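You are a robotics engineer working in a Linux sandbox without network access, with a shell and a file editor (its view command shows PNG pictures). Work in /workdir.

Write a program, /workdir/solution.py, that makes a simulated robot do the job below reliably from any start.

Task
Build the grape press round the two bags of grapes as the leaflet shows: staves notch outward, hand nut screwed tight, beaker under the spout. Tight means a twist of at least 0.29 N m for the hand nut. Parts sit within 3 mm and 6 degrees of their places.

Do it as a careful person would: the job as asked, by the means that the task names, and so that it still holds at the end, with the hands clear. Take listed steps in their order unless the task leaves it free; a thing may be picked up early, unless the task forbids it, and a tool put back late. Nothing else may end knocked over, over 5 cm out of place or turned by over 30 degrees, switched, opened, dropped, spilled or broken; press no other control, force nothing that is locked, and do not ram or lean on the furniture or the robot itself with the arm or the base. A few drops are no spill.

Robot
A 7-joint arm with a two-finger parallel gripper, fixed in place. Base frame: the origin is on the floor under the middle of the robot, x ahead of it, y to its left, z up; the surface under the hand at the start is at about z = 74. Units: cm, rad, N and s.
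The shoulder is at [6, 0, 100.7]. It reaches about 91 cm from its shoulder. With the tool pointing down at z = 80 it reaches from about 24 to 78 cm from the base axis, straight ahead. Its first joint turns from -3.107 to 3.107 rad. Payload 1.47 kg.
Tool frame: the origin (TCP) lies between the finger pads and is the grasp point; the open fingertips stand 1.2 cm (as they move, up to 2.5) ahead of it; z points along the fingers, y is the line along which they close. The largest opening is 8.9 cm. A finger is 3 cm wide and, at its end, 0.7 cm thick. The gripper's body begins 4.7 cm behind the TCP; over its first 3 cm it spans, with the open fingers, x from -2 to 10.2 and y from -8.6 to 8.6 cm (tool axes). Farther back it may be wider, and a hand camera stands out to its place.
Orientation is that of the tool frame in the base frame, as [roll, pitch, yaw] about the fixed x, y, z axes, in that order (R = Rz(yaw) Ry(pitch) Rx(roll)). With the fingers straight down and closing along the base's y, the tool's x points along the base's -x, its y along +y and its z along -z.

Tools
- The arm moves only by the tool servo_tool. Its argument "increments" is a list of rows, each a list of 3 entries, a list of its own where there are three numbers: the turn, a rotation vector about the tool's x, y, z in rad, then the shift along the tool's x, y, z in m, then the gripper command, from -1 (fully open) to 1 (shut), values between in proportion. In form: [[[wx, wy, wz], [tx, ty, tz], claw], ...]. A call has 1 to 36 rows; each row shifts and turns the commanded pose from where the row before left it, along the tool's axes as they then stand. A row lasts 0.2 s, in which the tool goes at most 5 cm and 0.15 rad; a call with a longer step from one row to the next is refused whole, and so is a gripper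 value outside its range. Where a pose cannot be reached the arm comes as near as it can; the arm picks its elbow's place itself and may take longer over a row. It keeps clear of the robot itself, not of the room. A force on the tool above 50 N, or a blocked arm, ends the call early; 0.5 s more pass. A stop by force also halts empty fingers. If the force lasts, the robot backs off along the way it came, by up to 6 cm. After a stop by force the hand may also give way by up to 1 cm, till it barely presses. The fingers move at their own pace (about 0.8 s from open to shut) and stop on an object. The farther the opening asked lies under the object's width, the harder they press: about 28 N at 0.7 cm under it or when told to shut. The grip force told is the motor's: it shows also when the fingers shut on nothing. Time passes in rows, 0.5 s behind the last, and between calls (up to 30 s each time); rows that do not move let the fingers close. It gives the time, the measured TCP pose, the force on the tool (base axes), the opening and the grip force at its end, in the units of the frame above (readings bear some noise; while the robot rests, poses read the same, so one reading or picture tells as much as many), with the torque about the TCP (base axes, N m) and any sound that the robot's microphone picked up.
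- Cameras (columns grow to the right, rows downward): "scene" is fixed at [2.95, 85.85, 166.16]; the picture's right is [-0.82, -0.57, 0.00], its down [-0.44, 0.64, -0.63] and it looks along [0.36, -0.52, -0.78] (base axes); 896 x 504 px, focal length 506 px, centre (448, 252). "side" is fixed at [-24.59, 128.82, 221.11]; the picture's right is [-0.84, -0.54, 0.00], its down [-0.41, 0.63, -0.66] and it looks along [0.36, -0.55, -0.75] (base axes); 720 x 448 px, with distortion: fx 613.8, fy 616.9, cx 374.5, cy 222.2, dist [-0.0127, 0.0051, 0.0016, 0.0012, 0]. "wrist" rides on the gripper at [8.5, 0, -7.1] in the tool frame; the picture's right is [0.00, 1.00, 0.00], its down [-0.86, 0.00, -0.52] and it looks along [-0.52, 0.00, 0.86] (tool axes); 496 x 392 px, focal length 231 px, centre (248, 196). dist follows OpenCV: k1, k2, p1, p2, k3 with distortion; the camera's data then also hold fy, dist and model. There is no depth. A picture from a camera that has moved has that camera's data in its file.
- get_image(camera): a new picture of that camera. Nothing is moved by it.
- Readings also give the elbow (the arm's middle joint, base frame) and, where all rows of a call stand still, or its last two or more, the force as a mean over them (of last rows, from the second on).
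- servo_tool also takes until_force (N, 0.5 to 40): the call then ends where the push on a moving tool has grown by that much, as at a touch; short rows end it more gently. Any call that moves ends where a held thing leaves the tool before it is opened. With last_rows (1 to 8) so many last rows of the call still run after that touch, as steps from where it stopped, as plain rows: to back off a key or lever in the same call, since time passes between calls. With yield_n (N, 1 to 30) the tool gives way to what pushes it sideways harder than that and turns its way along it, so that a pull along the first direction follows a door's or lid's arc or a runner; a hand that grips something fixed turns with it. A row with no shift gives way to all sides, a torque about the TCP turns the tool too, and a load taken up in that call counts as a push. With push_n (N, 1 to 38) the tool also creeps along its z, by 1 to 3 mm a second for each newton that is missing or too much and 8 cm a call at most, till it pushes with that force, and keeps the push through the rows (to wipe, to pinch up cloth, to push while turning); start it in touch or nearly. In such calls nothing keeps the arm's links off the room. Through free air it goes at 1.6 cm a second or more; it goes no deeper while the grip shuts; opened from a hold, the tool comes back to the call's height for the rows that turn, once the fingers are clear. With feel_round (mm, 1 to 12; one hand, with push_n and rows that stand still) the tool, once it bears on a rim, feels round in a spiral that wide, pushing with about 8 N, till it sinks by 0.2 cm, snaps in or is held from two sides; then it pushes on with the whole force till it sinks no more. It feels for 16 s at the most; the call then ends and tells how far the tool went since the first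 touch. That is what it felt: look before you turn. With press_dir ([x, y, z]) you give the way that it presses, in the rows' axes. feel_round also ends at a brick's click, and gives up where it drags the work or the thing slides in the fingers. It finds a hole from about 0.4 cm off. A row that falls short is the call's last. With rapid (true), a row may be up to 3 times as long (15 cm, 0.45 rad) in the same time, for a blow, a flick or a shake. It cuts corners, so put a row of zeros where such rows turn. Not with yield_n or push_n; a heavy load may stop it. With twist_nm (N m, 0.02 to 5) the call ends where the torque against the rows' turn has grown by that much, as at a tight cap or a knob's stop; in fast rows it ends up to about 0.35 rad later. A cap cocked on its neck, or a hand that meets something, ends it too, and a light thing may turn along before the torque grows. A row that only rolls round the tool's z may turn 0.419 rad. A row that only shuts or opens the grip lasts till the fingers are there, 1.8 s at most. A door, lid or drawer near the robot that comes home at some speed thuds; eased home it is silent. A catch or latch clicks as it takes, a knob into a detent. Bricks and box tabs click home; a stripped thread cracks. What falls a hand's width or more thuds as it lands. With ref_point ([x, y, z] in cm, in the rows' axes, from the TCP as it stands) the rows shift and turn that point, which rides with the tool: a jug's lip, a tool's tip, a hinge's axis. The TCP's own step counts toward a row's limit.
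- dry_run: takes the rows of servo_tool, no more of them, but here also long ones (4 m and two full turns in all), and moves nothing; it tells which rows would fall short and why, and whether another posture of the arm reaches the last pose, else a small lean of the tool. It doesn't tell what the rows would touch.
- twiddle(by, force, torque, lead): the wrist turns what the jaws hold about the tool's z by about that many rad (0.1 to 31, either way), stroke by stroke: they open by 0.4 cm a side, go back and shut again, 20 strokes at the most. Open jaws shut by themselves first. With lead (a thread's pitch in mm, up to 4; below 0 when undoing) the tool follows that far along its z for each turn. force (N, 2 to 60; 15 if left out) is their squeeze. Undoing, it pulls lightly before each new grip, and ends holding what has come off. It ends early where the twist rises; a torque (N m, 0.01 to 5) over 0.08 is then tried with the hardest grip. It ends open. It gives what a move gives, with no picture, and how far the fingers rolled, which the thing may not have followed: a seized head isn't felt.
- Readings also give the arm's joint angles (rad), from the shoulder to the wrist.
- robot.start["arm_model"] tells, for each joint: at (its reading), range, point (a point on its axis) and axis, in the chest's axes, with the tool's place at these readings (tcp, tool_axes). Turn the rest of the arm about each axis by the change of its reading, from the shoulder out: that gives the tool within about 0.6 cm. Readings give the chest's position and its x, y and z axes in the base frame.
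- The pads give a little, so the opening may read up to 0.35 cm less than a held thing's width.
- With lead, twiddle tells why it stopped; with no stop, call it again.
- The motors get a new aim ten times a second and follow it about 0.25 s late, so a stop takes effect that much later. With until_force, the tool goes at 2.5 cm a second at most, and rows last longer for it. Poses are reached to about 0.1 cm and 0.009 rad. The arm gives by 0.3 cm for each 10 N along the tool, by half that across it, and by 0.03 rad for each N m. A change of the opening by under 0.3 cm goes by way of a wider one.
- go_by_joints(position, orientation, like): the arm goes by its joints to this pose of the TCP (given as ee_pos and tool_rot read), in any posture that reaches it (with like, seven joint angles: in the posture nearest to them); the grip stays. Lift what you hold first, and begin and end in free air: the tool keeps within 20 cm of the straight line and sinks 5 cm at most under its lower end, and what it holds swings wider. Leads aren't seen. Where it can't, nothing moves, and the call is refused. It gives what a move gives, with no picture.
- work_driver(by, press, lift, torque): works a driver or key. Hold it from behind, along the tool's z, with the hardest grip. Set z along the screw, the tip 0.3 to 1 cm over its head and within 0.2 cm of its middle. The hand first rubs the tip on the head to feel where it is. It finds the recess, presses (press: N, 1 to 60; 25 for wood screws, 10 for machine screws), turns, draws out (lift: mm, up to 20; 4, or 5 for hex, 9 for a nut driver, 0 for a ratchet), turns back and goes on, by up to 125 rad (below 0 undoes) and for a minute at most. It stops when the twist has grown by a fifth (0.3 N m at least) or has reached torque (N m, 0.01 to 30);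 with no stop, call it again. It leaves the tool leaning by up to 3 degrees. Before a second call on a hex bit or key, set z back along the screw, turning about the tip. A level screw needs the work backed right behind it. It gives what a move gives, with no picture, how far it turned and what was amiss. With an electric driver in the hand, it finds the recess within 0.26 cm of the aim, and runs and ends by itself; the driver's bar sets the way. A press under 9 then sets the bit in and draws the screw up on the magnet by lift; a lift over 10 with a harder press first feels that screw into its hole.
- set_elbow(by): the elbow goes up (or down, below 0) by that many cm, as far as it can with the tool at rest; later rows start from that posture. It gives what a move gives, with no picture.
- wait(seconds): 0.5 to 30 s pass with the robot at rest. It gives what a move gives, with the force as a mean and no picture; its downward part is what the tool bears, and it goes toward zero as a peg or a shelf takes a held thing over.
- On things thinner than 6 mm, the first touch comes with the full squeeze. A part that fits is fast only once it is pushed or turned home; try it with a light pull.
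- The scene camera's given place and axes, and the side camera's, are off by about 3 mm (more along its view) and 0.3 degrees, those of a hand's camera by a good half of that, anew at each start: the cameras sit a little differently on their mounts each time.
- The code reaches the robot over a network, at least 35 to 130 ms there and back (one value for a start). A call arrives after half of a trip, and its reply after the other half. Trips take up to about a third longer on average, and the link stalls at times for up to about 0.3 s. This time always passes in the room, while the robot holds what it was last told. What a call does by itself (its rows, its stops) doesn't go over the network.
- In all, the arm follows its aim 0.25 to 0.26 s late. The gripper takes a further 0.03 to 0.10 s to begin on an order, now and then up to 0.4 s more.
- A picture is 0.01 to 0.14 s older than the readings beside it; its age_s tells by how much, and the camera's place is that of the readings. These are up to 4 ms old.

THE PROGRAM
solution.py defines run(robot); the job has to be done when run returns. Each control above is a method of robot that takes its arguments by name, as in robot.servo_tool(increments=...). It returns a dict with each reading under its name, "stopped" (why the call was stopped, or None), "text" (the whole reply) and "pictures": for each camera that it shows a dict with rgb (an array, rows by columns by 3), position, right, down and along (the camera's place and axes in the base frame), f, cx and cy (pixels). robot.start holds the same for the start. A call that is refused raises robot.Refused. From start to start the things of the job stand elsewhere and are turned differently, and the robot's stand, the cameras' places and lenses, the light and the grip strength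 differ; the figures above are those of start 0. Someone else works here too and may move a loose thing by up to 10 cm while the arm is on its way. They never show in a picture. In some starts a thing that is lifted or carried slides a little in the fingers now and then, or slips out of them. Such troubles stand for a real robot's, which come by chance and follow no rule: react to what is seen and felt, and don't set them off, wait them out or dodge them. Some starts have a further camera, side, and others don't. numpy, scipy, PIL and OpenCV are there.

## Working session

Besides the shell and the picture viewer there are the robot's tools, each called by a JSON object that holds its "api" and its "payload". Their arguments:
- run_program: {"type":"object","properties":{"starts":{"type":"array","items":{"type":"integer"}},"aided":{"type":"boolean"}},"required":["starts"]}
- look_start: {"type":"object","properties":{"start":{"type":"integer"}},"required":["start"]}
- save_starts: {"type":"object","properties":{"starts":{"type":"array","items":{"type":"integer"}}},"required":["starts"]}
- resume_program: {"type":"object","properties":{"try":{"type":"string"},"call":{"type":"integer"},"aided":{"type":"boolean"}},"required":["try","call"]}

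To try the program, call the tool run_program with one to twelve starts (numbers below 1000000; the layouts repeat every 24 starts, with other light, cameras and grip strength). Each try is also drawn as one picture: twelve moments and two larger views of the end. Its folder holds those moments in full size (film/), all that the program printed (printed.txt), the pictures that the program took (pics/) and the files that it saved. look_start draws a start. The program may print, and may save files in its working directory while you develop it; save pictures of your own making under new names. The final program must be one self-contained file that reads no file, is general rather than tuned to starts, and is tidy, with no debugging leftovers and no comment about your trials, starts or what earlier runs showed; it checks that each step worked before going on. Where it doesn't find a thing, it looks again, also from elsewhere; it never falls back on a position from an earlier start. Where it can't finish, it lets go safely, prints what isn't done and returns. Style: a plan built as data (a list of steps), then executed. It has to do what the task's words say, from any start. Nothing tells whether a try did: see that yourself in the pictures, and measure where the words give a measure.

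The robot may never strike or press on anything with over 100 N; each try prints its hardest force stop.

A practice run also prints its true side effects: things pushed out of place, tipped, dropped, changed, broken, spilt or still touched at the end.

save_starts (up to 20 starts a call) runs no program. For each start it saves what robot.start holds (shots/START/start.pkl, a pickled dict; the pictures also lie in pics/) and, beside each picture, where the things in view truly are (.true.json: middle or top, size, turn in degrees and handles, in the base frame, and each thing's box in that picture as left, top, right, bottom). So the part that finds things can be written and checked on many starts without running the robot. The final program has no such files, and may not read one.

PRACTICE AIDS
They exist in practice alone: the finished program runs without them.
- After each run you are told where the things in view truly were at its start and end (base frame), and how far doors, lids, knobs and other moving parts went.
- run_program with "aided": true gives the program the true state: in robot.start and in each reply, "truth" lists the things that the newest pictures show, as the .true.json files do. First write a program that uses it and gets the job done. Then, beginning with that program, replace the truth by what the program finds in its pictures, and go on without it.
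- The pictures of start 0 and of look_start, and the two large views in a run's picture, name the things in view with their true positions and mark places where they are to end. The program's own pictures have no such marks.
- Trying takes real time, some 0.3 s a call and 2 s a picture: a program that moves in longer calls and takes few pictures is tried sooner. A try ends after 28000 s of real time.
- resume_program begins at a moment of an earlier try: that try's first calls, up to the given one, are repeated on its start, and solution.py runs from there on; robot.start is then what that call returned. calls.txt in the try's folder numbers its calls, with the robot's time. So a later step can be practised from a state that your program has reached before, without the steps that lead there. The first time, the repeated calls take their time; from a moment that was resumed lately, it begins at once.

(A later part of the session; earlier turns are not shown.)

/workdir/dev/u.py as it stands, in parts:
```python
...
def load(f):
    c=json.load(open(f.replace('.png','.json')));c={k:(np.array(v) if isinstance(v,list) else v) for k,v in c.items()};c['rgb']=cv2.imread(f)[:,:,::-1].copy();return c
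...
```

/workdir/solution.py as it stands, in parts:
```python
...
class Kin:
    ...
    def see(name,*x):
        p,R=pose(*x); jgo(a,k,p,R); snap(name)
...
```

View /workdir/v/c.png

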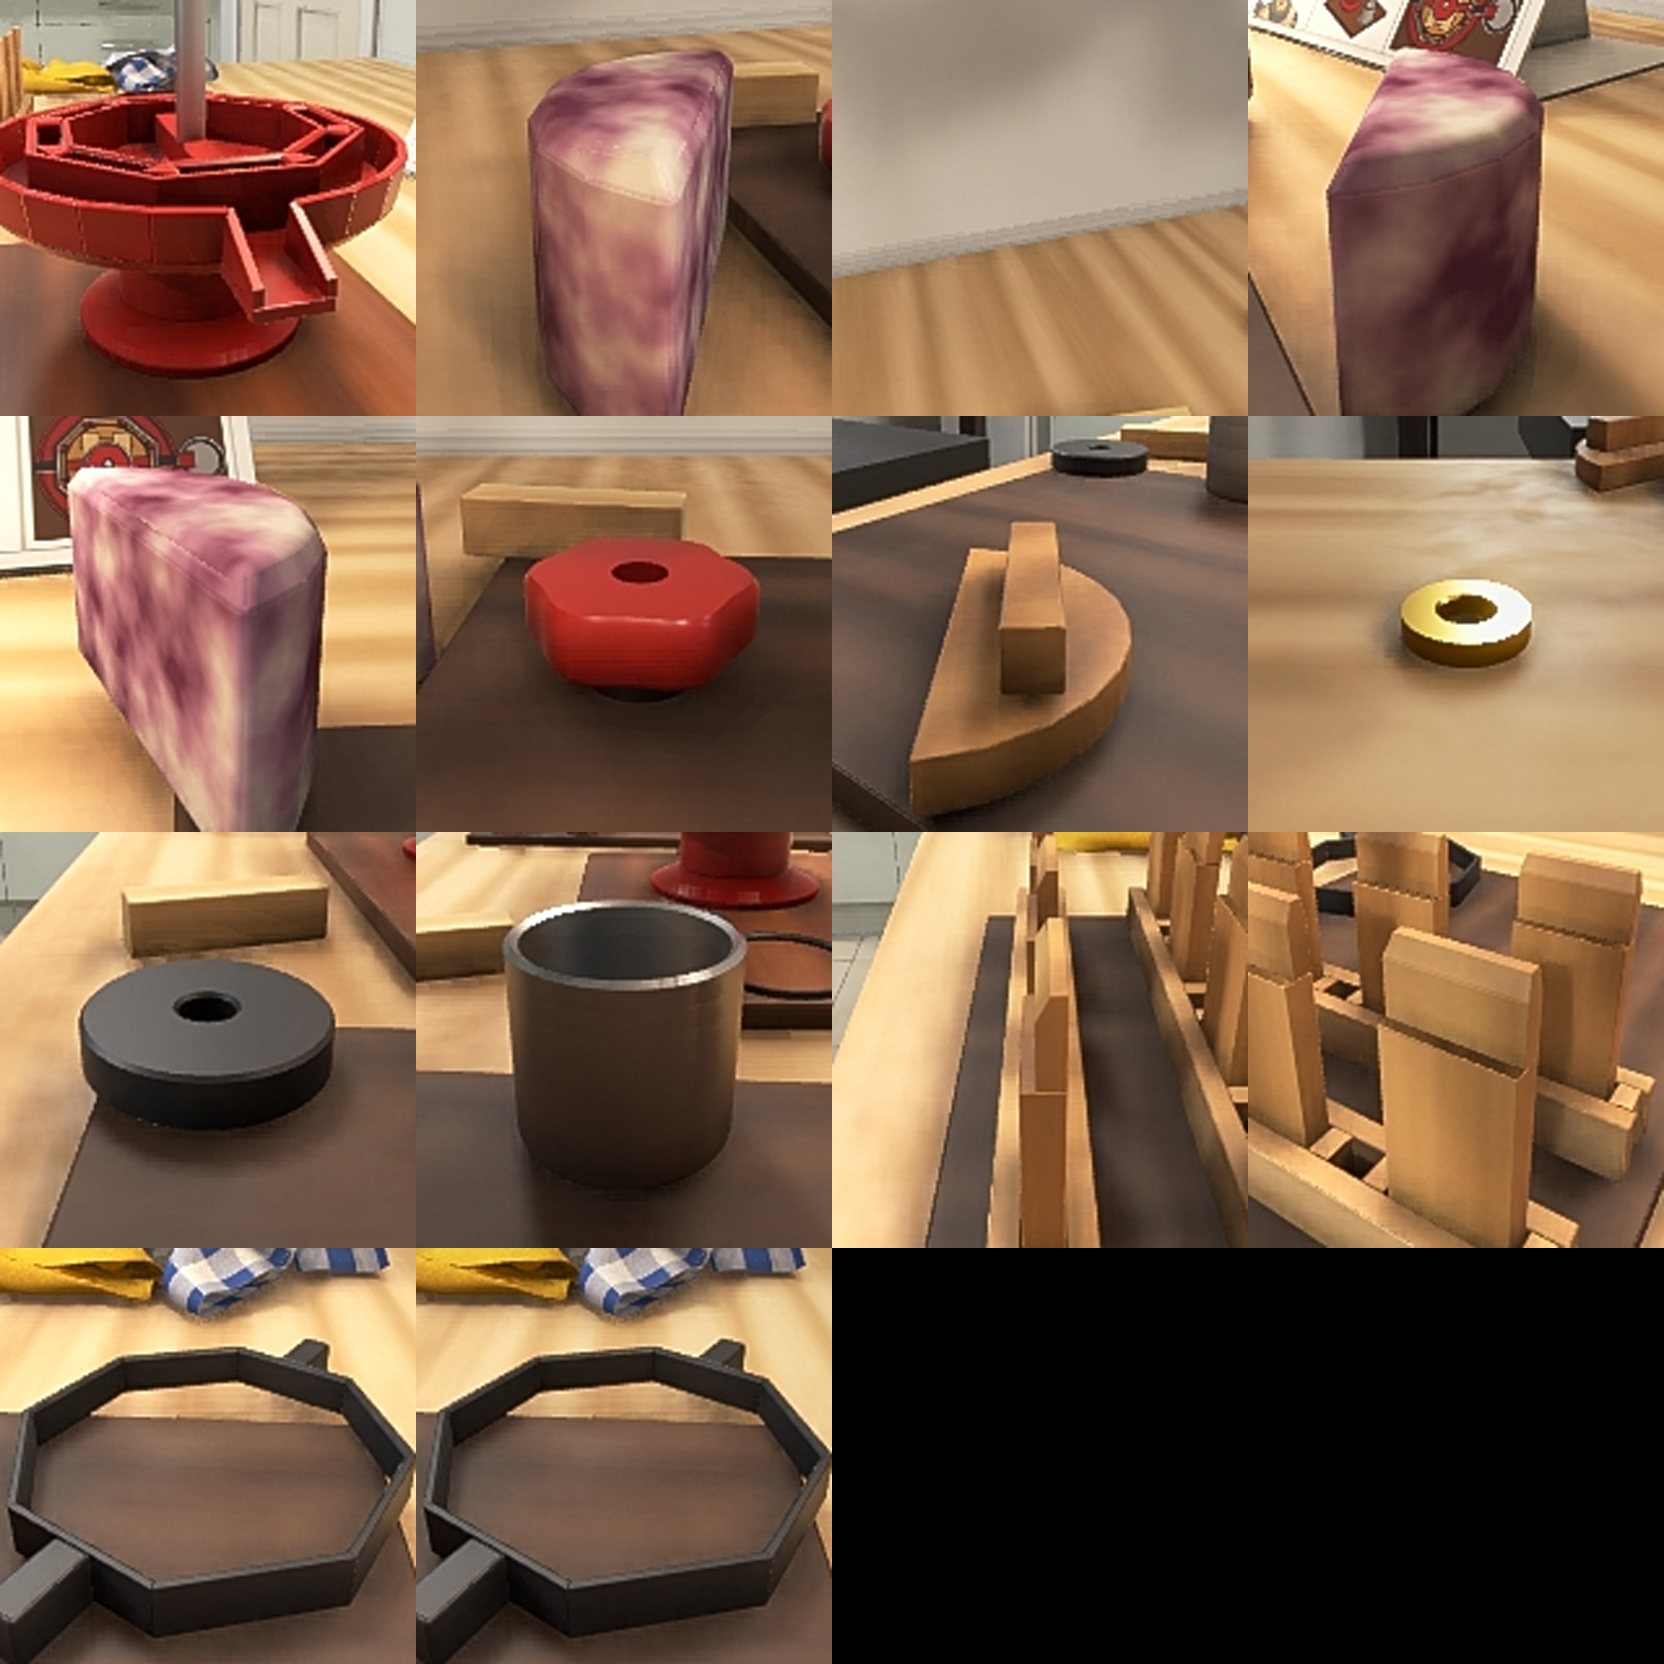

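```bash
cd /workdir/dev; mkdir -p src; cat > src/a_geom.py <<'E'
"""Builds the grape press round the two bags of grapes, in the order of the leaflet.

Every part has a small solid model. Its pose is found by laying the model's edges over
pictures from the hand camera: before it is gripped, while it is held and after it is placed.
Units are cm, rad, N and s; a pose is a 4 x 4 matrix in the robot's base frame.
"""
from dataclasses import dataclass, field
from itertools import combinations, product

import cv2
import numpy as np
from numpy import pi
from numpy.linalg import inv, norm
from scipy.spatial import ConvexHull
from scipy.spatial.transform import Rotation

# ---------------------------------------------------------------- poses and solids


def shift(x=0.0, y=0.0, z=0.0):
    pose = np.eye(4)
    pose[:3, 3] = x, y, z
    return pose


def turn(x=0.0, y=0.0, z=0.0):
    """The pose of a rotation vector."""
    pose = np.eye(4)
    pose[:3, :3] = cv2.Rodrigues(np.array([x, y, z], float))[0]
    return pose


def screw(six):
    """The pose of a shift (three numbers) and a rotation vector (three more)."""
    return shift(*six[:3]) @ turn(*six[3:])


def unscrew(pose):
    return np.r_[pose[:3, 3], Rotation.from_matrix(pose[:3, :3]).as_rotvec()]


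def moved(pose, points):
    return np.asarray(points, float) @ pose[:3, :3].T + pose[:3, 3]


def unit(vectors):
    return vectors / np.maximum(norm(vectors, axis=-1, keepdims=True), 1e-9)


def wrap(angle):
    return (angle + pi) % (2 * pi) - pi


def bearing(vector):
    return np.arctan2(vector[1], vector[0])


def apart(a, b):
    """The distance and the angle between two poses."""
    six = unscrew(inv(a) @ b)
    return norm(six[:3]), norm(six[3:])


def circle(radius, count=32, phase=0.0):
    angles = phase + np.arange(count) * 2 * pi / count
    return np.c_[radius * np.cos(angles), radius * np.sin(angles)]


def octagon(apothem):
    return circle(apothem / np.cos(pi / 8), 8, -pi / 8)


def rectangle(x0, x1, y0, y1):
    return np.array([[x0, y0], [x1, y0], [x1, y1], [x0, y1]], float)


def segment(radius, cut, count):
    """The part of a circle beyond the line y = cut."""
    first = np.arcsin(cut / radius)
    angles = np.linspace(first, pi - first, count + 1)
    return radius * np.c_[np.cos(angles), np.sin(angles)]


def level(outline, *heights):
    """The corners of an outline at each of some heights."""
    return np.vstack([np.c_[outline, np.full(len(outline), z)] for z in heights])


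def box(x0, x1, y0, y1, z0, z1):
    return level(rectangle(x0, x1, y0, y1), z0, z1)


def faces_of(corners):
    """The planes of the convex hull, as outward normal and offset."""
    planes = ConvexHull(corners).equations
    same = np.abs(planes[:, None] - planes).max(axis=2) < 1e-4
    return planes[~np.tril(same, -1).any(axis=1)]


def edges_of(corners):
    """The hull's edges, each as its two ends and the normals of its two faces."""
    planes = faces_of(corners)
    on = np.abs(corners @ planes[:, :3].T + planes[:, 3]) < 1e-4
    shared = np.triu(on.T.astype(int) @ on, 1)
    return [(*corners[on[:, i] & on[:, j]], planes[i, :3], planes[j, :3])
            for i, j in zip(*np.nonzero(shared == 2))]


def outline(points, normal=(0, 0, 1), closed=True):
    """Edges that lie in a face, such as the rim of a hole."""
    normal = np.array(normal, float)
    edges = [(a, b, normal, normal) for a, b in zip(points, np.roll(points, -1, axis=0))]
    return edges if closed else edges[:-1]


class Shape:
    """A union of convex solids, with sample points along the edges that a camera may see.

    The edges are those of `solids` and the `lines`; `bulk` only takes up room.
    """

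    def __init__(self, solids=(), lines=(), bulk=(), step=0.4):
        self.solids = [*solids, *bulk]
        self.corners = np.vstack(self.solids)
        self.radius = norm(self.corners, axis=1).max()
        planes = [faces_of(solid) for solid in self.solids]
        self.planes = np.vstack(planes).astype(np.float32)
        self.starts = np.cumsum([0] + [len(p) for p in planes[:-1]])
        rows = []
        for a, b, left, right in [*lines, *(e for solid in solids for e in edges_of(solid))]:
            count = max(1, round(norm(b - a) / step))
            rows += [(a + (b - a) * (i + 0.5) / count, (b - a) / count, left, right)
                     for i in range(count)]
        self.points, self.spans, self.left, self.right = np.reshape(rows, (-1, 4, 3)).swapaxes(0, 1)
        bend = np.sum(self.left * self.right, axis=1)
        self.sharp = (bend < 0.6) | (bend > 0.99999)

    def over_planes(self, points):
        return np.float32(points) @ self.planes[:, :3].T + self.planes[:, 3]

    def distance(self, points):
        """About how far points lie outside the shape; below zero inside it."""
        return np.maximum.reduceat(self.over_planes(points), self.starts, axis=1).min(axis=1)

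    def hides(self, points, eye, margin):
        """Which points the shape, grown by a margin, hides from the eye."""
        here, there = self.over_planes(points) - margin, self.over_planes(eye) - margin
        with np.errstate(divide="ignore", invalid="ignore"):
            crossing = here / (here - there)
        enter = np.where(here > 0, np.where(there > 0, 2, crossing), 0)
        leave = np.where((here <= 0) & (there > 0), crossing, 1)
        return (np.maximum.reduceat(enter, self.starts, axis=1)
                < np.minimum.reduceat(leave, self.starts, axis=1)).any(axis=1)

    def seen_from(self, eye):
        """The numbers of the edge points that show from the eye."""
        sight = eye - self.points
        left, right = np.sum(sight * self.left, axis=1) > 0, np.sum(sight * self.right, axis=1) > 0
        chosen = np.flatnonzero((left != right) | (self.sharp & left))
        return chosen[~self.hides(self.points[chosen], eye, -0.02)]
E
cat > src/c_vision.py <<'E'


# ---------------------------------------------------------------- laying models over pictures

@dataclass(eq=False)
class Body:
    shape: Shape
    pose: np.ndarray


def camera_pose(picture):
    pose = shift(*picture["position"])
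    axes = np.array([picture["right"], picture["down"], picture["along"]]).T
    pose[:3, :3] = Rotation.from_matrix(axes).as_matrix()
    return pose


class View:
    """A picture with its camera. `hand` is the gripper as it stands in that picture."""

    def __init__(self, picture, pose, hand=None):
        self.rgb, self.pose, self.hand = picture["rgb"], pose, hand
        self.focal = picture["f"]
        self.centre = np.array([picture["cx"], picture["cy"]]) - 0.5
        self.size = np.array(self.rgb.shape[1::-1])
        self.smooth = cv2.GaussianBlur(np.float32(self.rgb), (0, 0), 0.6)
        tone = 24 * np.sqrt(self.smooth + 16)
        self.slope_x = cv2.Scharr(tone, cv2.CV_32F, 1, 0, scale=1 / 32)
        self.slope_y = cv2.Scharr(tone, cv2.CV_32F, 0, 1, scale=1 / 32)
        self.free = np.zeros(self.rgb.shape[:2], np.uint8)
        self.free[3:-3, 3:-3] = 1
        if hand:
            covered = self.cover(hand)
            self.free[cv2.dilate(covered, np.ones((7, 7), np.uint8)) > 0] = 0

    @property
    def eye(self):
        return self.pose[:3, 3]

    def project(self, points):
        local = (points - self.eye) @ self.pose[:3, :3]
        return self.centre + self.focal * local[..., :2] / np.maximum(local[..., 2:], 0.05)

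    def on_plane(self, pixels, height):
        """Where the rays of some pixels meet a level plane."""
        pixels = np.atleast_2d(pixels)
        rays = np.c_[(pixels - self.centre) / self.focal, np.ones(len(pixels))] @ self.pose[:3, :3].T
        return self.eye + rays * (height - self.eye[2]) / np.minimum(rays[:, 2:], -0.01)

    def cells(self, pixels):
        """Row and column of pixels, kept inside the picture."""
        whole = np.clip(pixels + 0.5, 0, self.size - 1).astype(np.int32)
        return whole[..., 1], whole[..., 0]

    def shows(self, points):
        return self.free[self.cells(self.project(points))] > 0

    def cover(self, body):
        """The mask of the pixels that a body covers."""
        mask = np.zeros(self.rgb.shape[:2], np.uint8)
        for solid in body.shape.solids:
            pixels = np.clip(self.project(moved(body.pose, solid)), -9000, 9000)
            cv2.fillConvexPoly(mask, cv2.convexHull(np.int32(np.round(pixels))), 1)
        return mask

    def visible(self, shape, pose, others=()):
        """The numbers of a shape's edge points that this view should show."""
        chosen = shape.seen_from(moved(inv(pose), self.eye))
        chosen = chosen[self.shows(moved(pose, shape.points[chosen]))]
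        sight = unit(pose[:3, 3] - self.eye)
        for other in others:
            aside = norm(np.cross(sight, other.pose[:3, 3] - self.eye))
            if aside < shape.radius + other.shape.radius:
                back = inv(other.pose)
                points = moved(back @ pose, shape.points[chosen])
                chosen = chosen[~other.shape.hides(points, moved(back, self.eye), -0.08)]
        return chosen

    def find_edges(self, points, spans, reach):
        """Seeks an edge within `reach` pixels across each stretch of a model's edge.

        Gives where it is, its normal, how distinct it is (0 to 1) and the stretch's length.
        """
        pixels = self.project(points)
        along = self.project(points + spans / 2) - self.project(points - spans / 2)
        normals = unit(along) @ [[0, 1], [-1, 0]]
        offsets = np.arange(-reach - 2.5, reach + 2.6, 0.5)
        grid = np.float32(pixels[:, None] + offsets[:, None] * normals[:, None])
        sx, sy = (cv2.remap(s, grid, None, cv2.INTER_CUBIC) for s in (self.slope_x, self.slope_y))
        nx, ny = np.float32(normals.T[:, :, None, None])
        across, askew = norm(sx * nx + sy * ny, axis=2), norm(sx * ny - sy * nx, axis=2)
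        peak, before, after = across[:, 5:-5], across[:, 4:-6], across[:, 6:-4]
        rise = peak - np.maximum(np.minimum(across[:, :-10], across[:, 10:]), 1.5 * askew[:, 5:-5])
        rise = np.maximum(rise, 0) * ((peak >= before) & (peak > after))
        quality = rise ** 2 / (rise ** 2 + 4.0 ** 2)
        merit = rise / (rise + 12) * np.exp(-0.5 * (offsets[5:-5] / (0.8 * reach)) ** 2)
        best = np.arange(len(points)), merit.argmax(axis=1)
        bend = np.maximum(2 * peak[best] - before[best] - after[best], 1e-6)
        offset = offsets[5:-5][best[1]] + np.clip(0.25 * (after[best] - before[best]) / bend, -0.25, 0.25)
        return pixels + offset[:, None] * normals, normals, quality[best], norm(along, axis=1)

    def misfit(self, points, found, normals):
        """How far points lie from their edges in pixels, and its slope as each point moves."""
        local = (points - self.eye) @ self.pose[:3, :3]
        depth = np.maximum(local[:, 2:], 0.05)
        slope = np.c_[normals, -np.sum(normals * local[:, :2] / depth, axis=1)] * self.focal / depth
        return np.sum((self.project(points) - found) * normals, axis=1), slope @ self.pose[:3, :3].T


def slopes_in(frame, points, slope):
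    """The slopes of a misfit as its points are shifted and turned along a frame's axes."""
    local = slope @ frame[:3, :3]
    return np.c_[local, np.cross(moved(inv(frame), points), local)]


def match_edges(view, shape, pose, chosen, reach):
    points = shape.points[chosen]
    found, normals, quality, length = view.find_edges(
        moved(pose, points), shape.spans[chosen] @ pose[:3, :3].T, reach)
    return points, found, normals, quality, np.minimum(length / 4, 1)


def fit(shape, pose, views, reaches=(5, 3, 2, 1.5), others=(), leeway=(1, 1, 1, 0.3, 0.3, 0.3),
        frame=None):
    """Moves a pose till the shape's edges lie on those of the pictures.

    `leeway` tells how far the pose may be off, along and about the axes of `frame`.
    """
    frame = shift(*pose[:3, 3]) if frame is None else frame
    first, in_frame, stiffness = frame, inv(frame) @ pose, np.diag(1 / np.square(leeway))
    for reach in reaches:
        chosen = [(view, view.visible(shape, pose, others)) for view in views]
        matches = [(view, *match_edges(view, shape, pose, c, reach)) for view, c in chosen if len(c)]
        for spread in (0.6 * reach, 0.4 * reach, 0.3 * reach):
            normal, pull = stiffness.copy(), stiffness @ unscrew(inv(first) @ frame)
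            for view, points, found, normals, quality, share in matches:
                points = moved(pose, points)
                error, slope = view.misfit(points, found, normals)
                rows = slopes_in(frame, points, slope)
                weight = quality * share / (1 + (error / spread) ** 2) ** 2 / (0.5 * reach) ** 2
                normal += rows.T @ (rows * weight[:, None])
                pull += rows.T @ (weight * error)
            frame = frame @ screw(-np.linalg.solve(normal, pull))
            pose = frame @ in_frame
    return pose


def support(shape, pose, views, others=()):
    """The share of the shape's visible edges that the pictures bear out."""
    borne, total = 0.0, 1.0
    for view in views:
        chosen = view.visible(shape, pose, others)
        if len(chosen):
            points, found, normals, quality, share = match_edges(view, shape, pose, chosen, 1.5)
            error = view.misfit(moved(pose, points), found, normals)[0]
            borne += np.sum(share * quality * np.exp(-0.5 * error ** 2))
            total += share.sum()
    return borne / total
E
cat > meas.py <<'E'
from u import *
exec(open('src/a_geom.py').read()); exec(open('src/c_vision.py').read())
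from scipy.spatial import cKDTree
P5=pickle.load(open('/workdir/runs/005_start0/pics.pkl','rb'));P6=pickle.load(open('/workdir/runs/006_start0/pics.pkl','rb'))
def draw(v,bodies,c=None,half=80,sc=4,col=(0,255,0)):
    c=v.project(bodies[0][1][:3,3] if c is None else c); x0,y0=np.round(c-half).astype(int)
    M=np.float32([[sc,0,-x0*sc],[0,sc,-y0*sc]]); im=cv2.warpAffine(v.rgb[:,:,::-1],M,(int(2*half*sc),)*2,flags=cv2.INTER_CUBIC)
    for s,T in bodies:
        for p in v.project(moved(T,s.points[v.visible(s,T)])): cv2.circle(im,tuple(np.int32((p-[x0,y0])*sc*16)),16,col,-1,cv2.LINE_AA,4)
    return im
def pfit(make,par,T,views,free,reaches=(3,3,2,2,1.5,1.5,1,1),leeway=(1,1,1,.001,.001,.3),cal=False):
    par=dict(par);D=np.eye(4)
    for reach in reaches:
        s=make(**par);dP=[]
        for k in free:
            s2=make(**{**par,k:par[k]+0.003})
            f=lambda s:np.c_[s.points,np.abs(unit(s.spans))*2]
            dP.append(s2.points[cKDTree(f(s2)).query(f(s))[1]]-s.points); t=unit(s.spans); dP[-1]-=t*(dP[-1]*t).sum(1)[:,None]; dP[-1][norm(dP[-1],axis=1)>.03]=0; dP[-1]/=0.003
        n=12+len(free);H=np.diag(np.r_[1/np.square(leeway),[25]*3+[1e5]*3 if cal else [1e12]*6,[30]*len(free)]);g=np.zeros(n);E=[]
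        g[6:12]=H[6:12,6:12]@unscrew(D)
        for v in views:
            c=v.visible(s,T)
            if not len(c):continue
            pts,found,nr,q,sh=match_edges(v,s,T,c,reach);W=moved(T,pts);e,sl=v.misfit(W,found,nr)
            J=np.c_[slopes_in(T,W,sl),-slopes_in(v.pose,W,sl),np.array([((d[c]@T[:3,:3].T)*sl).sum(1) for d in dP]).reshape(len(free),len(e)).T]
            w=q*sh/(1+(e/(.5*reach))**2);H+=J.T@(J*w[:,None]);g+=J.T@(w*e);E.append(np.sqrt((w*e*e).sum()/w.sum()))
        d=-np.linalg.solve(H,g);T=T@screw(d[:6]);D=D@screw(d[6:12])
        for v in views:v.pose=v.pose@screw(d[6:12])
        for k,x in zip(free,d[12:]):par[k]+=x
    print({k:round(float(v),3) for k,v in par.items()},unscrew(T),'rms',np.array(E),'sup %.2f'%support(make(**par),T,views),unscrew(D) if cal else '')
    return par,T,D
E
cat > m1.py <<'E'
from meas import *
def press(zo,ao,ao2,zi,ai,ai2,zr,ro,ri,bx0,bx1,by,rib,zrib,mx,mr,mr2,zt,rt,sx,sy,sz,sw):
    L=outline(level(octagon(ao),zo))+outline(level(octagon(ai),zi))+outline(level(circle(ro,24,pi/24),zr),closed=False)+outline(level(circle(ri,24,pi/24),zr),closed=False)
    for k in range(8):
        L+=outline(moved(turn(z=k*pi/4),[[ao2,-1.6,zo],[ao2,1.6,zo]]),closed=False)+outline(moved(turn(z=k*pi/4),[[ai2,-1.6,zi],[ai2,1.6,zi]]),closed=False)
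        for s in (-1,1): L+=outline(moved(turn(z=k*pi/4),[[5,s*sw,zi],[5.8,s*sw,zi]]),closed=False)
    L+=outline(level(rectangle(bx0,bx1,-by,by),1.1))
    for s in (-1,1): L+=outline(np.array([[-4.3,s*rib,zrib],[4.3,s*rib,zrib]]),closed=False)+outline(np.array([[8.1,s*sy,zr],[sx,s*sy,sz]]),closed=False)
    L+=outline(level(circle(mr)+[mx,0],1.12))+outline(level(circle(mr2)+[mx,0],1.12))+outline(level(circle(rt,12),zt))
    return Shape([],L,[level(circle(ro,24,pi/24),7,zr),level(circle(.55,8),8,zt-.1),box(7,10.3,-1,1,7.1,7.7)])
par=dict(zo=9.3,ao=6.2,ao2=5.9,zi=9.2,ai=4.6,ai2=4.85,zr=8.8,ro=8.1,ri=7.8,bx0=-8.5,bx1=14.2,by=8.4,rib=.55,zrib=9.2,mx=11.2,mr=3,mr2=2.75,zt=21.1,rt=.45,sx=10.3,sy=1.06,sz=7.8,sw=1.85)
T0=shift(46.55,32.95,74)@turn(z=-pi/2+.008)
pics=P6[:12]
def tool(c): T=shift(*c['p']);T[:3,:3]=c['R'];return T
M=screw(np.mean([unscrew(inv(tool(c))@camera_pose(c)) for c in pics],0));print(unscrew(M))
for name,f in (('tool',lambda c:tool(c)@M),('cam',camera_pose)):
    V=[View(c,f(c)) for c in pics]
    for v in V: v.free[235:]=0
    _,T,D0=pfit(press,par,T0,V,[],cal=True,reaches=(2,2,2,1.5,1.5),leeway=(1,1,.001,.001,.001,.3))
    p,T,D=pfit(press,par,T,V,[k for k in par if k!='sx'],cal=True,reaches=(1.5,)*6+(1,)*4,leeway=(1,1,.001,.001,.001,.3))
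    print(unscrew(D0@D))
np.save('D0.npy',D0@D)
cv2.imwrite('../v/a.png',grid([draw(V[i],[(press(**p),T)],c=moved(T,[2,0,9]),half=110) for i in (4,11)],2))
E
python3 m1.py
```

```text
[ 8.513 -0.03  -7.068 -0.426 -0.425  1.527]
{'zo': 9.3, 'ao': 6.2, 'ao2': 5.9, 'zi': 9.2, 'ai': 4.6, 'ai2': 4.85, 'zr': 8.8, 'ro': 8.1, 'ri': 7.8, 'bx0': -8.5, 'bx1': 14.2, 'by': 8.4, 'rib': 0.55, 'zrib': 9.2, 'mx': 11.2, 'mr': 3.0, 'mr2': 2.75, 'zt': 21.1, 'rt': 0.45, 'sx': 10.3, 'sy': 1.06, 'sz': 7.8, 'sw': 1.85} [46.506 32.922 74.     0.008  0.004 -1.567] rms [0.588 0.625 0.608 0.595 0.568 0.579 0.568 0.612 0.595 0.638 0.618 0.627] sup 0.72 [ 0.084 -0.108  0.249 -0.    -0.003  0.002]
{'zo': 9.199, 'ao': 6.278, 'ao2': 5.904, 'zi': 9.159, 'ai': 4.648, 'ai2': 4.969, 'zr': 8.825, 'ro': 8.293, 'ri': 7.918, 'bx0': -8.751, 'bx1': 14.382, 'by': 8.567, 'rib': 0.575, 'zrib': 8.775, 'mx': 11.196, 'mr': 2.917, 'mr2': 2.818, 'zt': 21.004, 'rt': 0.477, 'sx': 10.3, 'sy': 1.108, 'sz': 7.786, 'sw': 1.725} [46.481 32.836 73.998  0.001  0.002 -1.571] rms [0.286 0.248 0.271 0.266 0.246 0.226 0.26  0.272 0.32  0.25  0.235 0.363] sup 0.89 [-0.023  0.03  -0.252  0.001  0.001 -0.   ]
[ 0.062 -0.078 -0.003  0.001 -0.002  0.002]
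{'zo': 9.3, 'ao': 6.2, 'ao2': 5.9, 'zi': 9.2, 'ai': 4.6, 'ai2': 4.85, 'zr': 8.8, 'ro': 8.1, 'ri': 7.8, 'bx0': -8.5, 'bx1': 14.2, 'by': 8.4, 'rib': 0.55, 'zrib': 9.2, 'mx': 11.2, 'mr': 3.0, 'mr2': 2.75, 'zt': 21.1, 'rt': 0.45, 'sx': 10.3, 'sy': 1.06, 'sz': 7.8, 'sw': 1.85} [46.562 32.917 73.999  0.002  0.    -1.566] rms [0.547 0.584 0.597 0.575 0.542 0.551 0.516 0.559 0.614 0.63  0.675 0.619] sup 0.74 [-0.018 -0.098  0.304  0.001  0.     0.002]
{'zo': 9.197, 'ao': 6.294, 'ao2': 5.918, 'zi': 9.156, 'ai': 4.66, 'ai2': 4.981, 'zr': 8.819, 'ro': 8.315, 'ri': 7.939, 'bx0': -8.786, 'bx1': 14.394, 'by': 8.599, 'rib': 0.582, 'zrib': 8.708, 'mx': 11.361, 'mr': 3.002, 'mr2': 2.701, 'zt': 21.041, 'rt': 0.478, 'sx': 10.3, 'sy': 1.118, 'sz': 7.698, 'sw': 1.73} [46.571 32.896 73.999  0.     0.001 -1.57 ] rms [0.273 0.248 0.26  0.215 0.244 0.21  0.249 0.278 0.365 0.217 0.22  0.415] sup 0.89 [ 0.029  0.028 -0.378  0.    -0.001 -0.002]
[ 0.011 -0.069 -0.074  0.002 -0.001 -0.   ]
```

View /workdir/v/a.png

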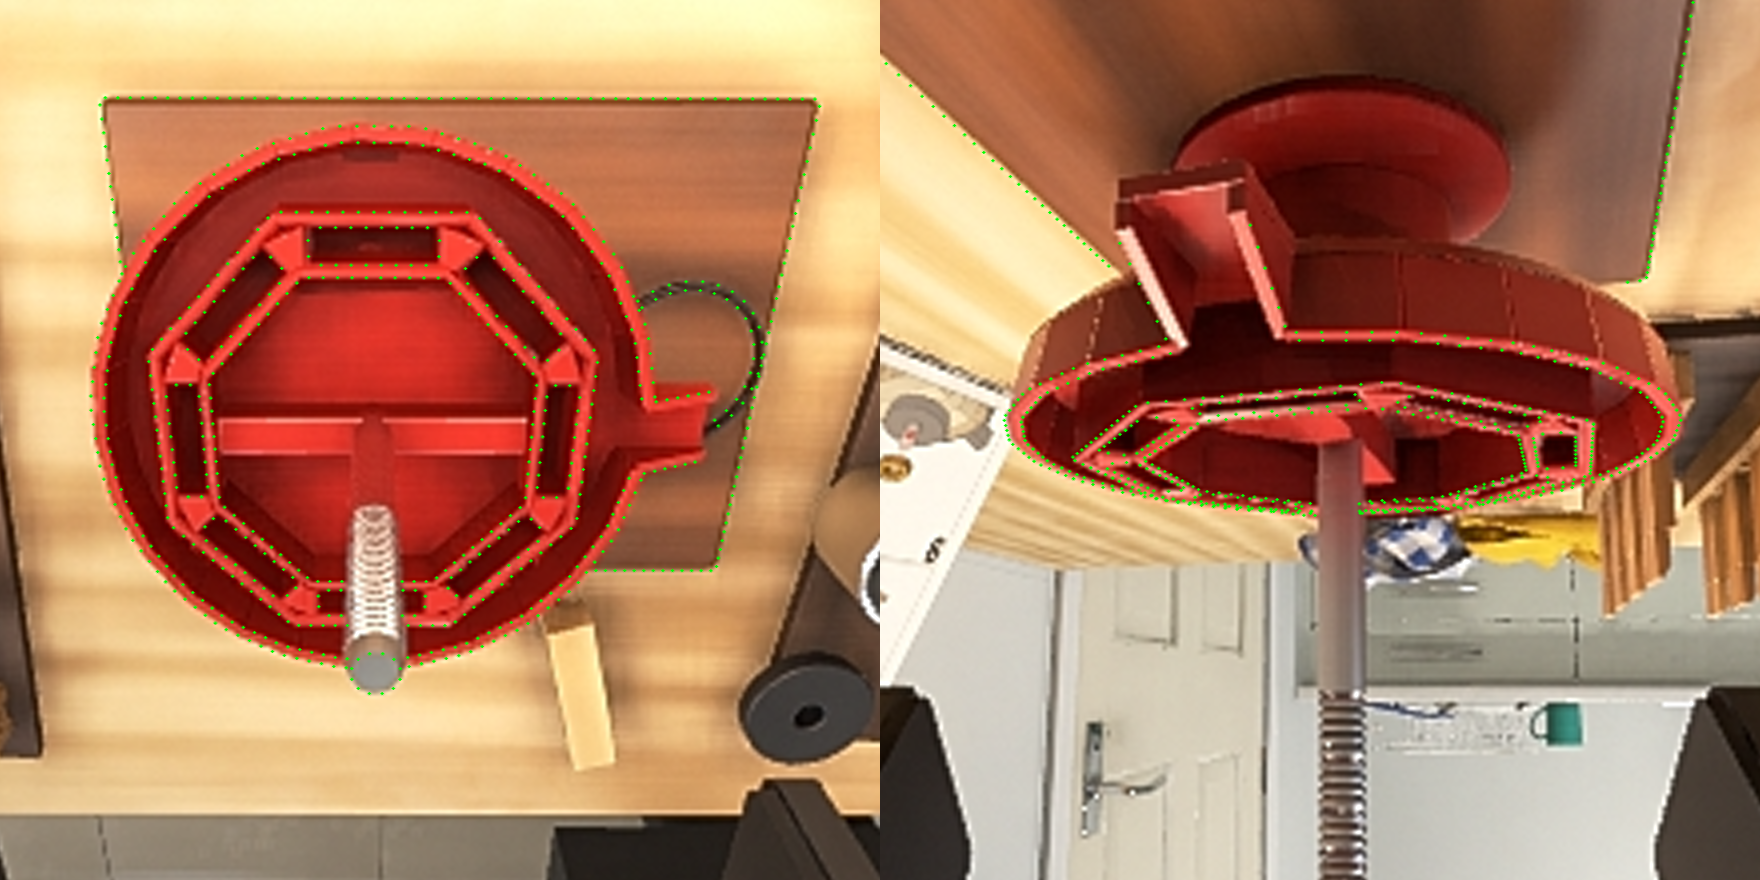

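```bash
cd /workdir/dev; cat > m2.py <<'E'
from meas import *
D0=np.load('D0.npy')
def VV(name,extra=()):
    V=[View(c,camera_pose(c)@D0) for c in [c for c in P5+P6 if c['name']==name]+list(extra)]
    for v in V: v.free[235:,:165]=0;v.free[235:,330:]=0
    return V
out=[]
def do(name,make,par,T,free,V,half=70,show=(0,-1),**k):
    print(name); _,T,_=pfit(make,par,T,V,[],reaches=(8,6,4,3),leeway=(1,1,.001,.001,.001,.3))
    p,T,_=pfit(make,par,T,V,free or list(par),leeway=(1,1,.001,.001,.001,.3),reaches=(4,3,3,2,2,1.5,1.5,1.5))
    s=make(**p)
    for i in show: out.append(draw(V[i],[(s,T)],c=moved(T,s.corners.mean(0)),half=half,sc=190/half))
    return p,T
cyl=lambda r,*z:level(circle(r),*z)
do('beaker',lambda r,ri,h:Shape([cyl(r,0,h)],outline(cyl(ri,h))),dict(r=2.6,ri=2.3,h=4.6),shift(40.4,12.5,75.1),None,VV('beaker'))
do('disc',lambda r,ri,h:Shape([cyl(r,0,h)],outline(level(circle(ri,16),h))),dict(r=2.7,ri=.7,h=1.1),shift(31.2,13.5,75.1),None,VV('disc'),half=55)
do('washer',lambda r,ri,h:Shape([cyl(r,0,h)],outline(level(circle(ri,16),h))),dict(r=1.45,ri=.7,h=.5),shift(39.5,-19.7,74),None,VV('washer'),half=35)
def nut(r,a,ri,h,z0,rb):
    o=circle(1,36)*(r+a*np.cos(6*np.arange(36)*pi/18))[:,None]
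    return Shape([level(circle(rb),0,z0)],outline(level(o,h))+outline(level(o,z0))+outline(level(circle(ri,16),h)),[level(circle(r+a-.02,6),z0,h)])
V=VV('nut');best=max(np.arange(0,1.05,.1),key=lambda y:support(s:=nut(2.45,.13,.62,2.2,.8,1.4),fit(s,shift(53.4,-4.4,75.1)@turn(z=y),V),V))
do('nut',nut,dict(r=2.45,a=.13,ri=.62,h=2.2,z0=.8,rb=1.4),shift(53.4,-4.4,75.1)@turn(z=best),None,V,half=55)
do('block',lambda l,w,h:Shape([box(-l,l,-w,w,0,h)]),dict(l=3.9,w=1,h=2.2),shift(55.1,-12.4,75.1)@turn(z=np.radians(-10)),None,VV('block'),show=())
for n in (8,10,12,14):
  do(f'plate{n}',lambda r,c,h,l,y0,y1,H:Shape([level(segment(r,c,n)-[0,2.75],0,h),box(-l,l,y0-2.75,y1-2.75,h,H)]),dict(r=4.85,c=.65,h=1.1,l=3,y0=1.9,y1=3.1,H=2.6),shift(40.4,-6.7,75.1)@turn(z=np.radians(-56)),None,VV('plate'),show=(0,1,2) if n==12 else ())
def bag(r,c,h,H,k,n,e):
    return Shape([np.vstack([level(segment(r,c,n)-[0,2.65],0,h),level((segment(r,c,n)-[0,2.65])*(1-k/4.5)+[0,e],H)])])
V=VV('bag');V=[V[0],V[1],V[5]]
for n in (6,8,10,12):
  do(f'bag{n}',lambda **k:bag(n=n,**k),dict(r=4.55,c=.75,h=5.3,H=5.8,k=.4,e=0),shift(59,12.5,75.1)@turn(z=np.radians(-157)),None,V,show=(0,1,2) if n==8 else (),half=100)
def hoop(a,ai,h,l,w,H):
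    s=[moved(turn(z=k*pi/4),level(np.vstack([octagon(a)[:2],octagon(ai)[:2]]),0,h)) for k in range(8)]
    return Shape([box(a,l,-w,w,0,H),box(-l,-a,-w,w,0,H)],sum((outline(level(octagon(x),z)) for x in (a,ai) for z in (0,h)),[]),s)
do('hoop',hoop,dict(a=6,ai=5.78,h=1.3,l=8.4,w=.55,H=1.6),shift(53.2,69.5,75.1)@turn(z=np.radians(56)),None,VV('hoop',P5[12:14])[:2]+VV('',P5[12:14]),half=100,show=(0,1))
def stave(w,t,zs,yt,zc,yc,H):
    return Shape([box(-w,w,-t,t,0,zs),np.vstack([box(-w,w,yt,t,zs,zc),level(rectangle(-w,w,yc,t),H)])],bulk=[box(-3,3,-1.1,1.1,0,2.6)])
do('stave',stave,dict(w=1.7,t=.45,zs=7,yt=-.15,zc=8.7,yc=.1,H=9.2),shift(31,51.9,75.1)@turn(z=np.radians(-94)),None,VV('stave')+VV('rack'),show=(0,1,6),half=80)
cv2.imwrite('../v/a.png',grid(out,5))
E
python3 m2.py | awk 'NR%3!=2' | sed 's/  */ /g'
```

```text
beaker
{'r': 2.597, 'ri': 2.303, 'h': 4.583} [40.42 12.599 75.1 -0.002 0.003 -0.408] rms [0.41 0.434 0.566] sup 0.76 
disc
{'r': 2.751, 'ri': 0.682, 'h': 1.186} [31.207 13.395 75.101 -0.001 0.001 0.152] rms [0.449 0.432 0.484] sup 0.76 
washer
{'r': 1.511, 'ri': 0.673, 'h': 0.568} [ 39.458 -19.706 74.001 -0. 0.002 0.049] rms [0.3 0.313 0.343] sup 0.88 
nut
{'r': 2.405, 'a': 0.147, 'ri': 0.64, 'h': 2.528, 'z0': 0.863, 'rb': 1.266} [53.105 -4.358 75.103 0.002 0. 0.953] rms [0.38 0.401 0.311] sup 0.76 
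block
{'l': 3.869, 'w': 0.982, 'h': 2.191} [ 55.184 -12.299 75.1 -0.002 0. -0.177] rms [0.228 0.3 ] sup 0.92 
plate8
{'r': 4.861, 'c': 0.67, 'h': 1.168, 'l': 3.053, 'y0': 1.992, 'y1': 3.17, 'H': 2.54} [40.379 -6.602 75.102 -0.008 0.005 -0.968] rms [0.404 0.374 0.389] sup 0.80 
plate10
{'r': 4.851, 'c': 0.678, 'h': 1.164, 'l': 3.056, 'y0': 2.004, 'y1': 3.18, 'H': 2.54} [40.372 -6.611 75.102 -0.009 0.004 -0.968] rms [0.389 0.342 0.368] sup 0.81 
plate12
{'r': 4.838, 'c': 0.677, 'h': 1.165, 'l': 3.056, 'y0': 2.002, 'y1': 3.178, 'H': 2.54} [40.373 -6.61 75.102 -0.009 0.004 -0.968] rms [0.383 0.326 0.373] sup 0.82 
plate14
{'r': 4.831, 'c': 0.674, 'h': 1.159, 'l': 3.053, 'y0': 2.001, 'y1': 3.178, 'H': 2.538} [40.371 -6.607 75.102 -0.009 0.004 -0.968] rms [0.383 0.337 0.378] sup 0.82 
bag6
{'r': 4.577, 'c': 0.918, 'h': 5.343, 'H': 5.724, 'k': 0.271, 'e': -0.111} [58.97 12.673 75.098 -0.001 -0.008 -2.738] rms [0.517 0.474 0.562] sup 0.55 
bag8
{'r': 4.467, 'c': 0.772, 'h': 5.441, 'H': 5.725, 'k': 0.255, 'e': -0.084} [59.078 12.591 75.099 0.002 -0.008 -2.744] rms [0.478 0.452 0.523] sup 0.59 
bag10
{'r': 4.584, 'c': 0.95, 'h': 5.269, 'H': 5.725, 'k': 0.324, 'e': -0.133} [58.977 12.707 75.097 0.001 -0.007 -2.739] rms [0.504 0.473 0.522] sup 0.57 
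bag12
{'r': 4.473, 'c': 0.817, 'h': 5.422, 'H': 5.719, 'k': 0.264, 'e': -0.091} [59.054 12.633 75.099 0.001 -0.007 -2.744] rms [0.514 0.419 0.553] sup 0.61 
hoop
{'a': 5.941, 'ai': 5.933, 'h': 1.615, 'l': 8.346, 'w': 0.538, 'H': 1.573} [53.23 69.498 75.101 0.006 -0.002 0.973] rms [0.479 0.426 0.697 0.454] sup 0.73 
stave
{'w': 1.688, 't': 0.453, 'zs': 7.225, 'yt': -0.159, 'zc': 8.743, 'yc': 0.112, 'H': 9.205} [31.066 52.011 75.102 -0.002 0.001 -1.642] rms [0.533 0.221 0.352 0.392 0.331 0.485 0.371] sup 0.74 
```

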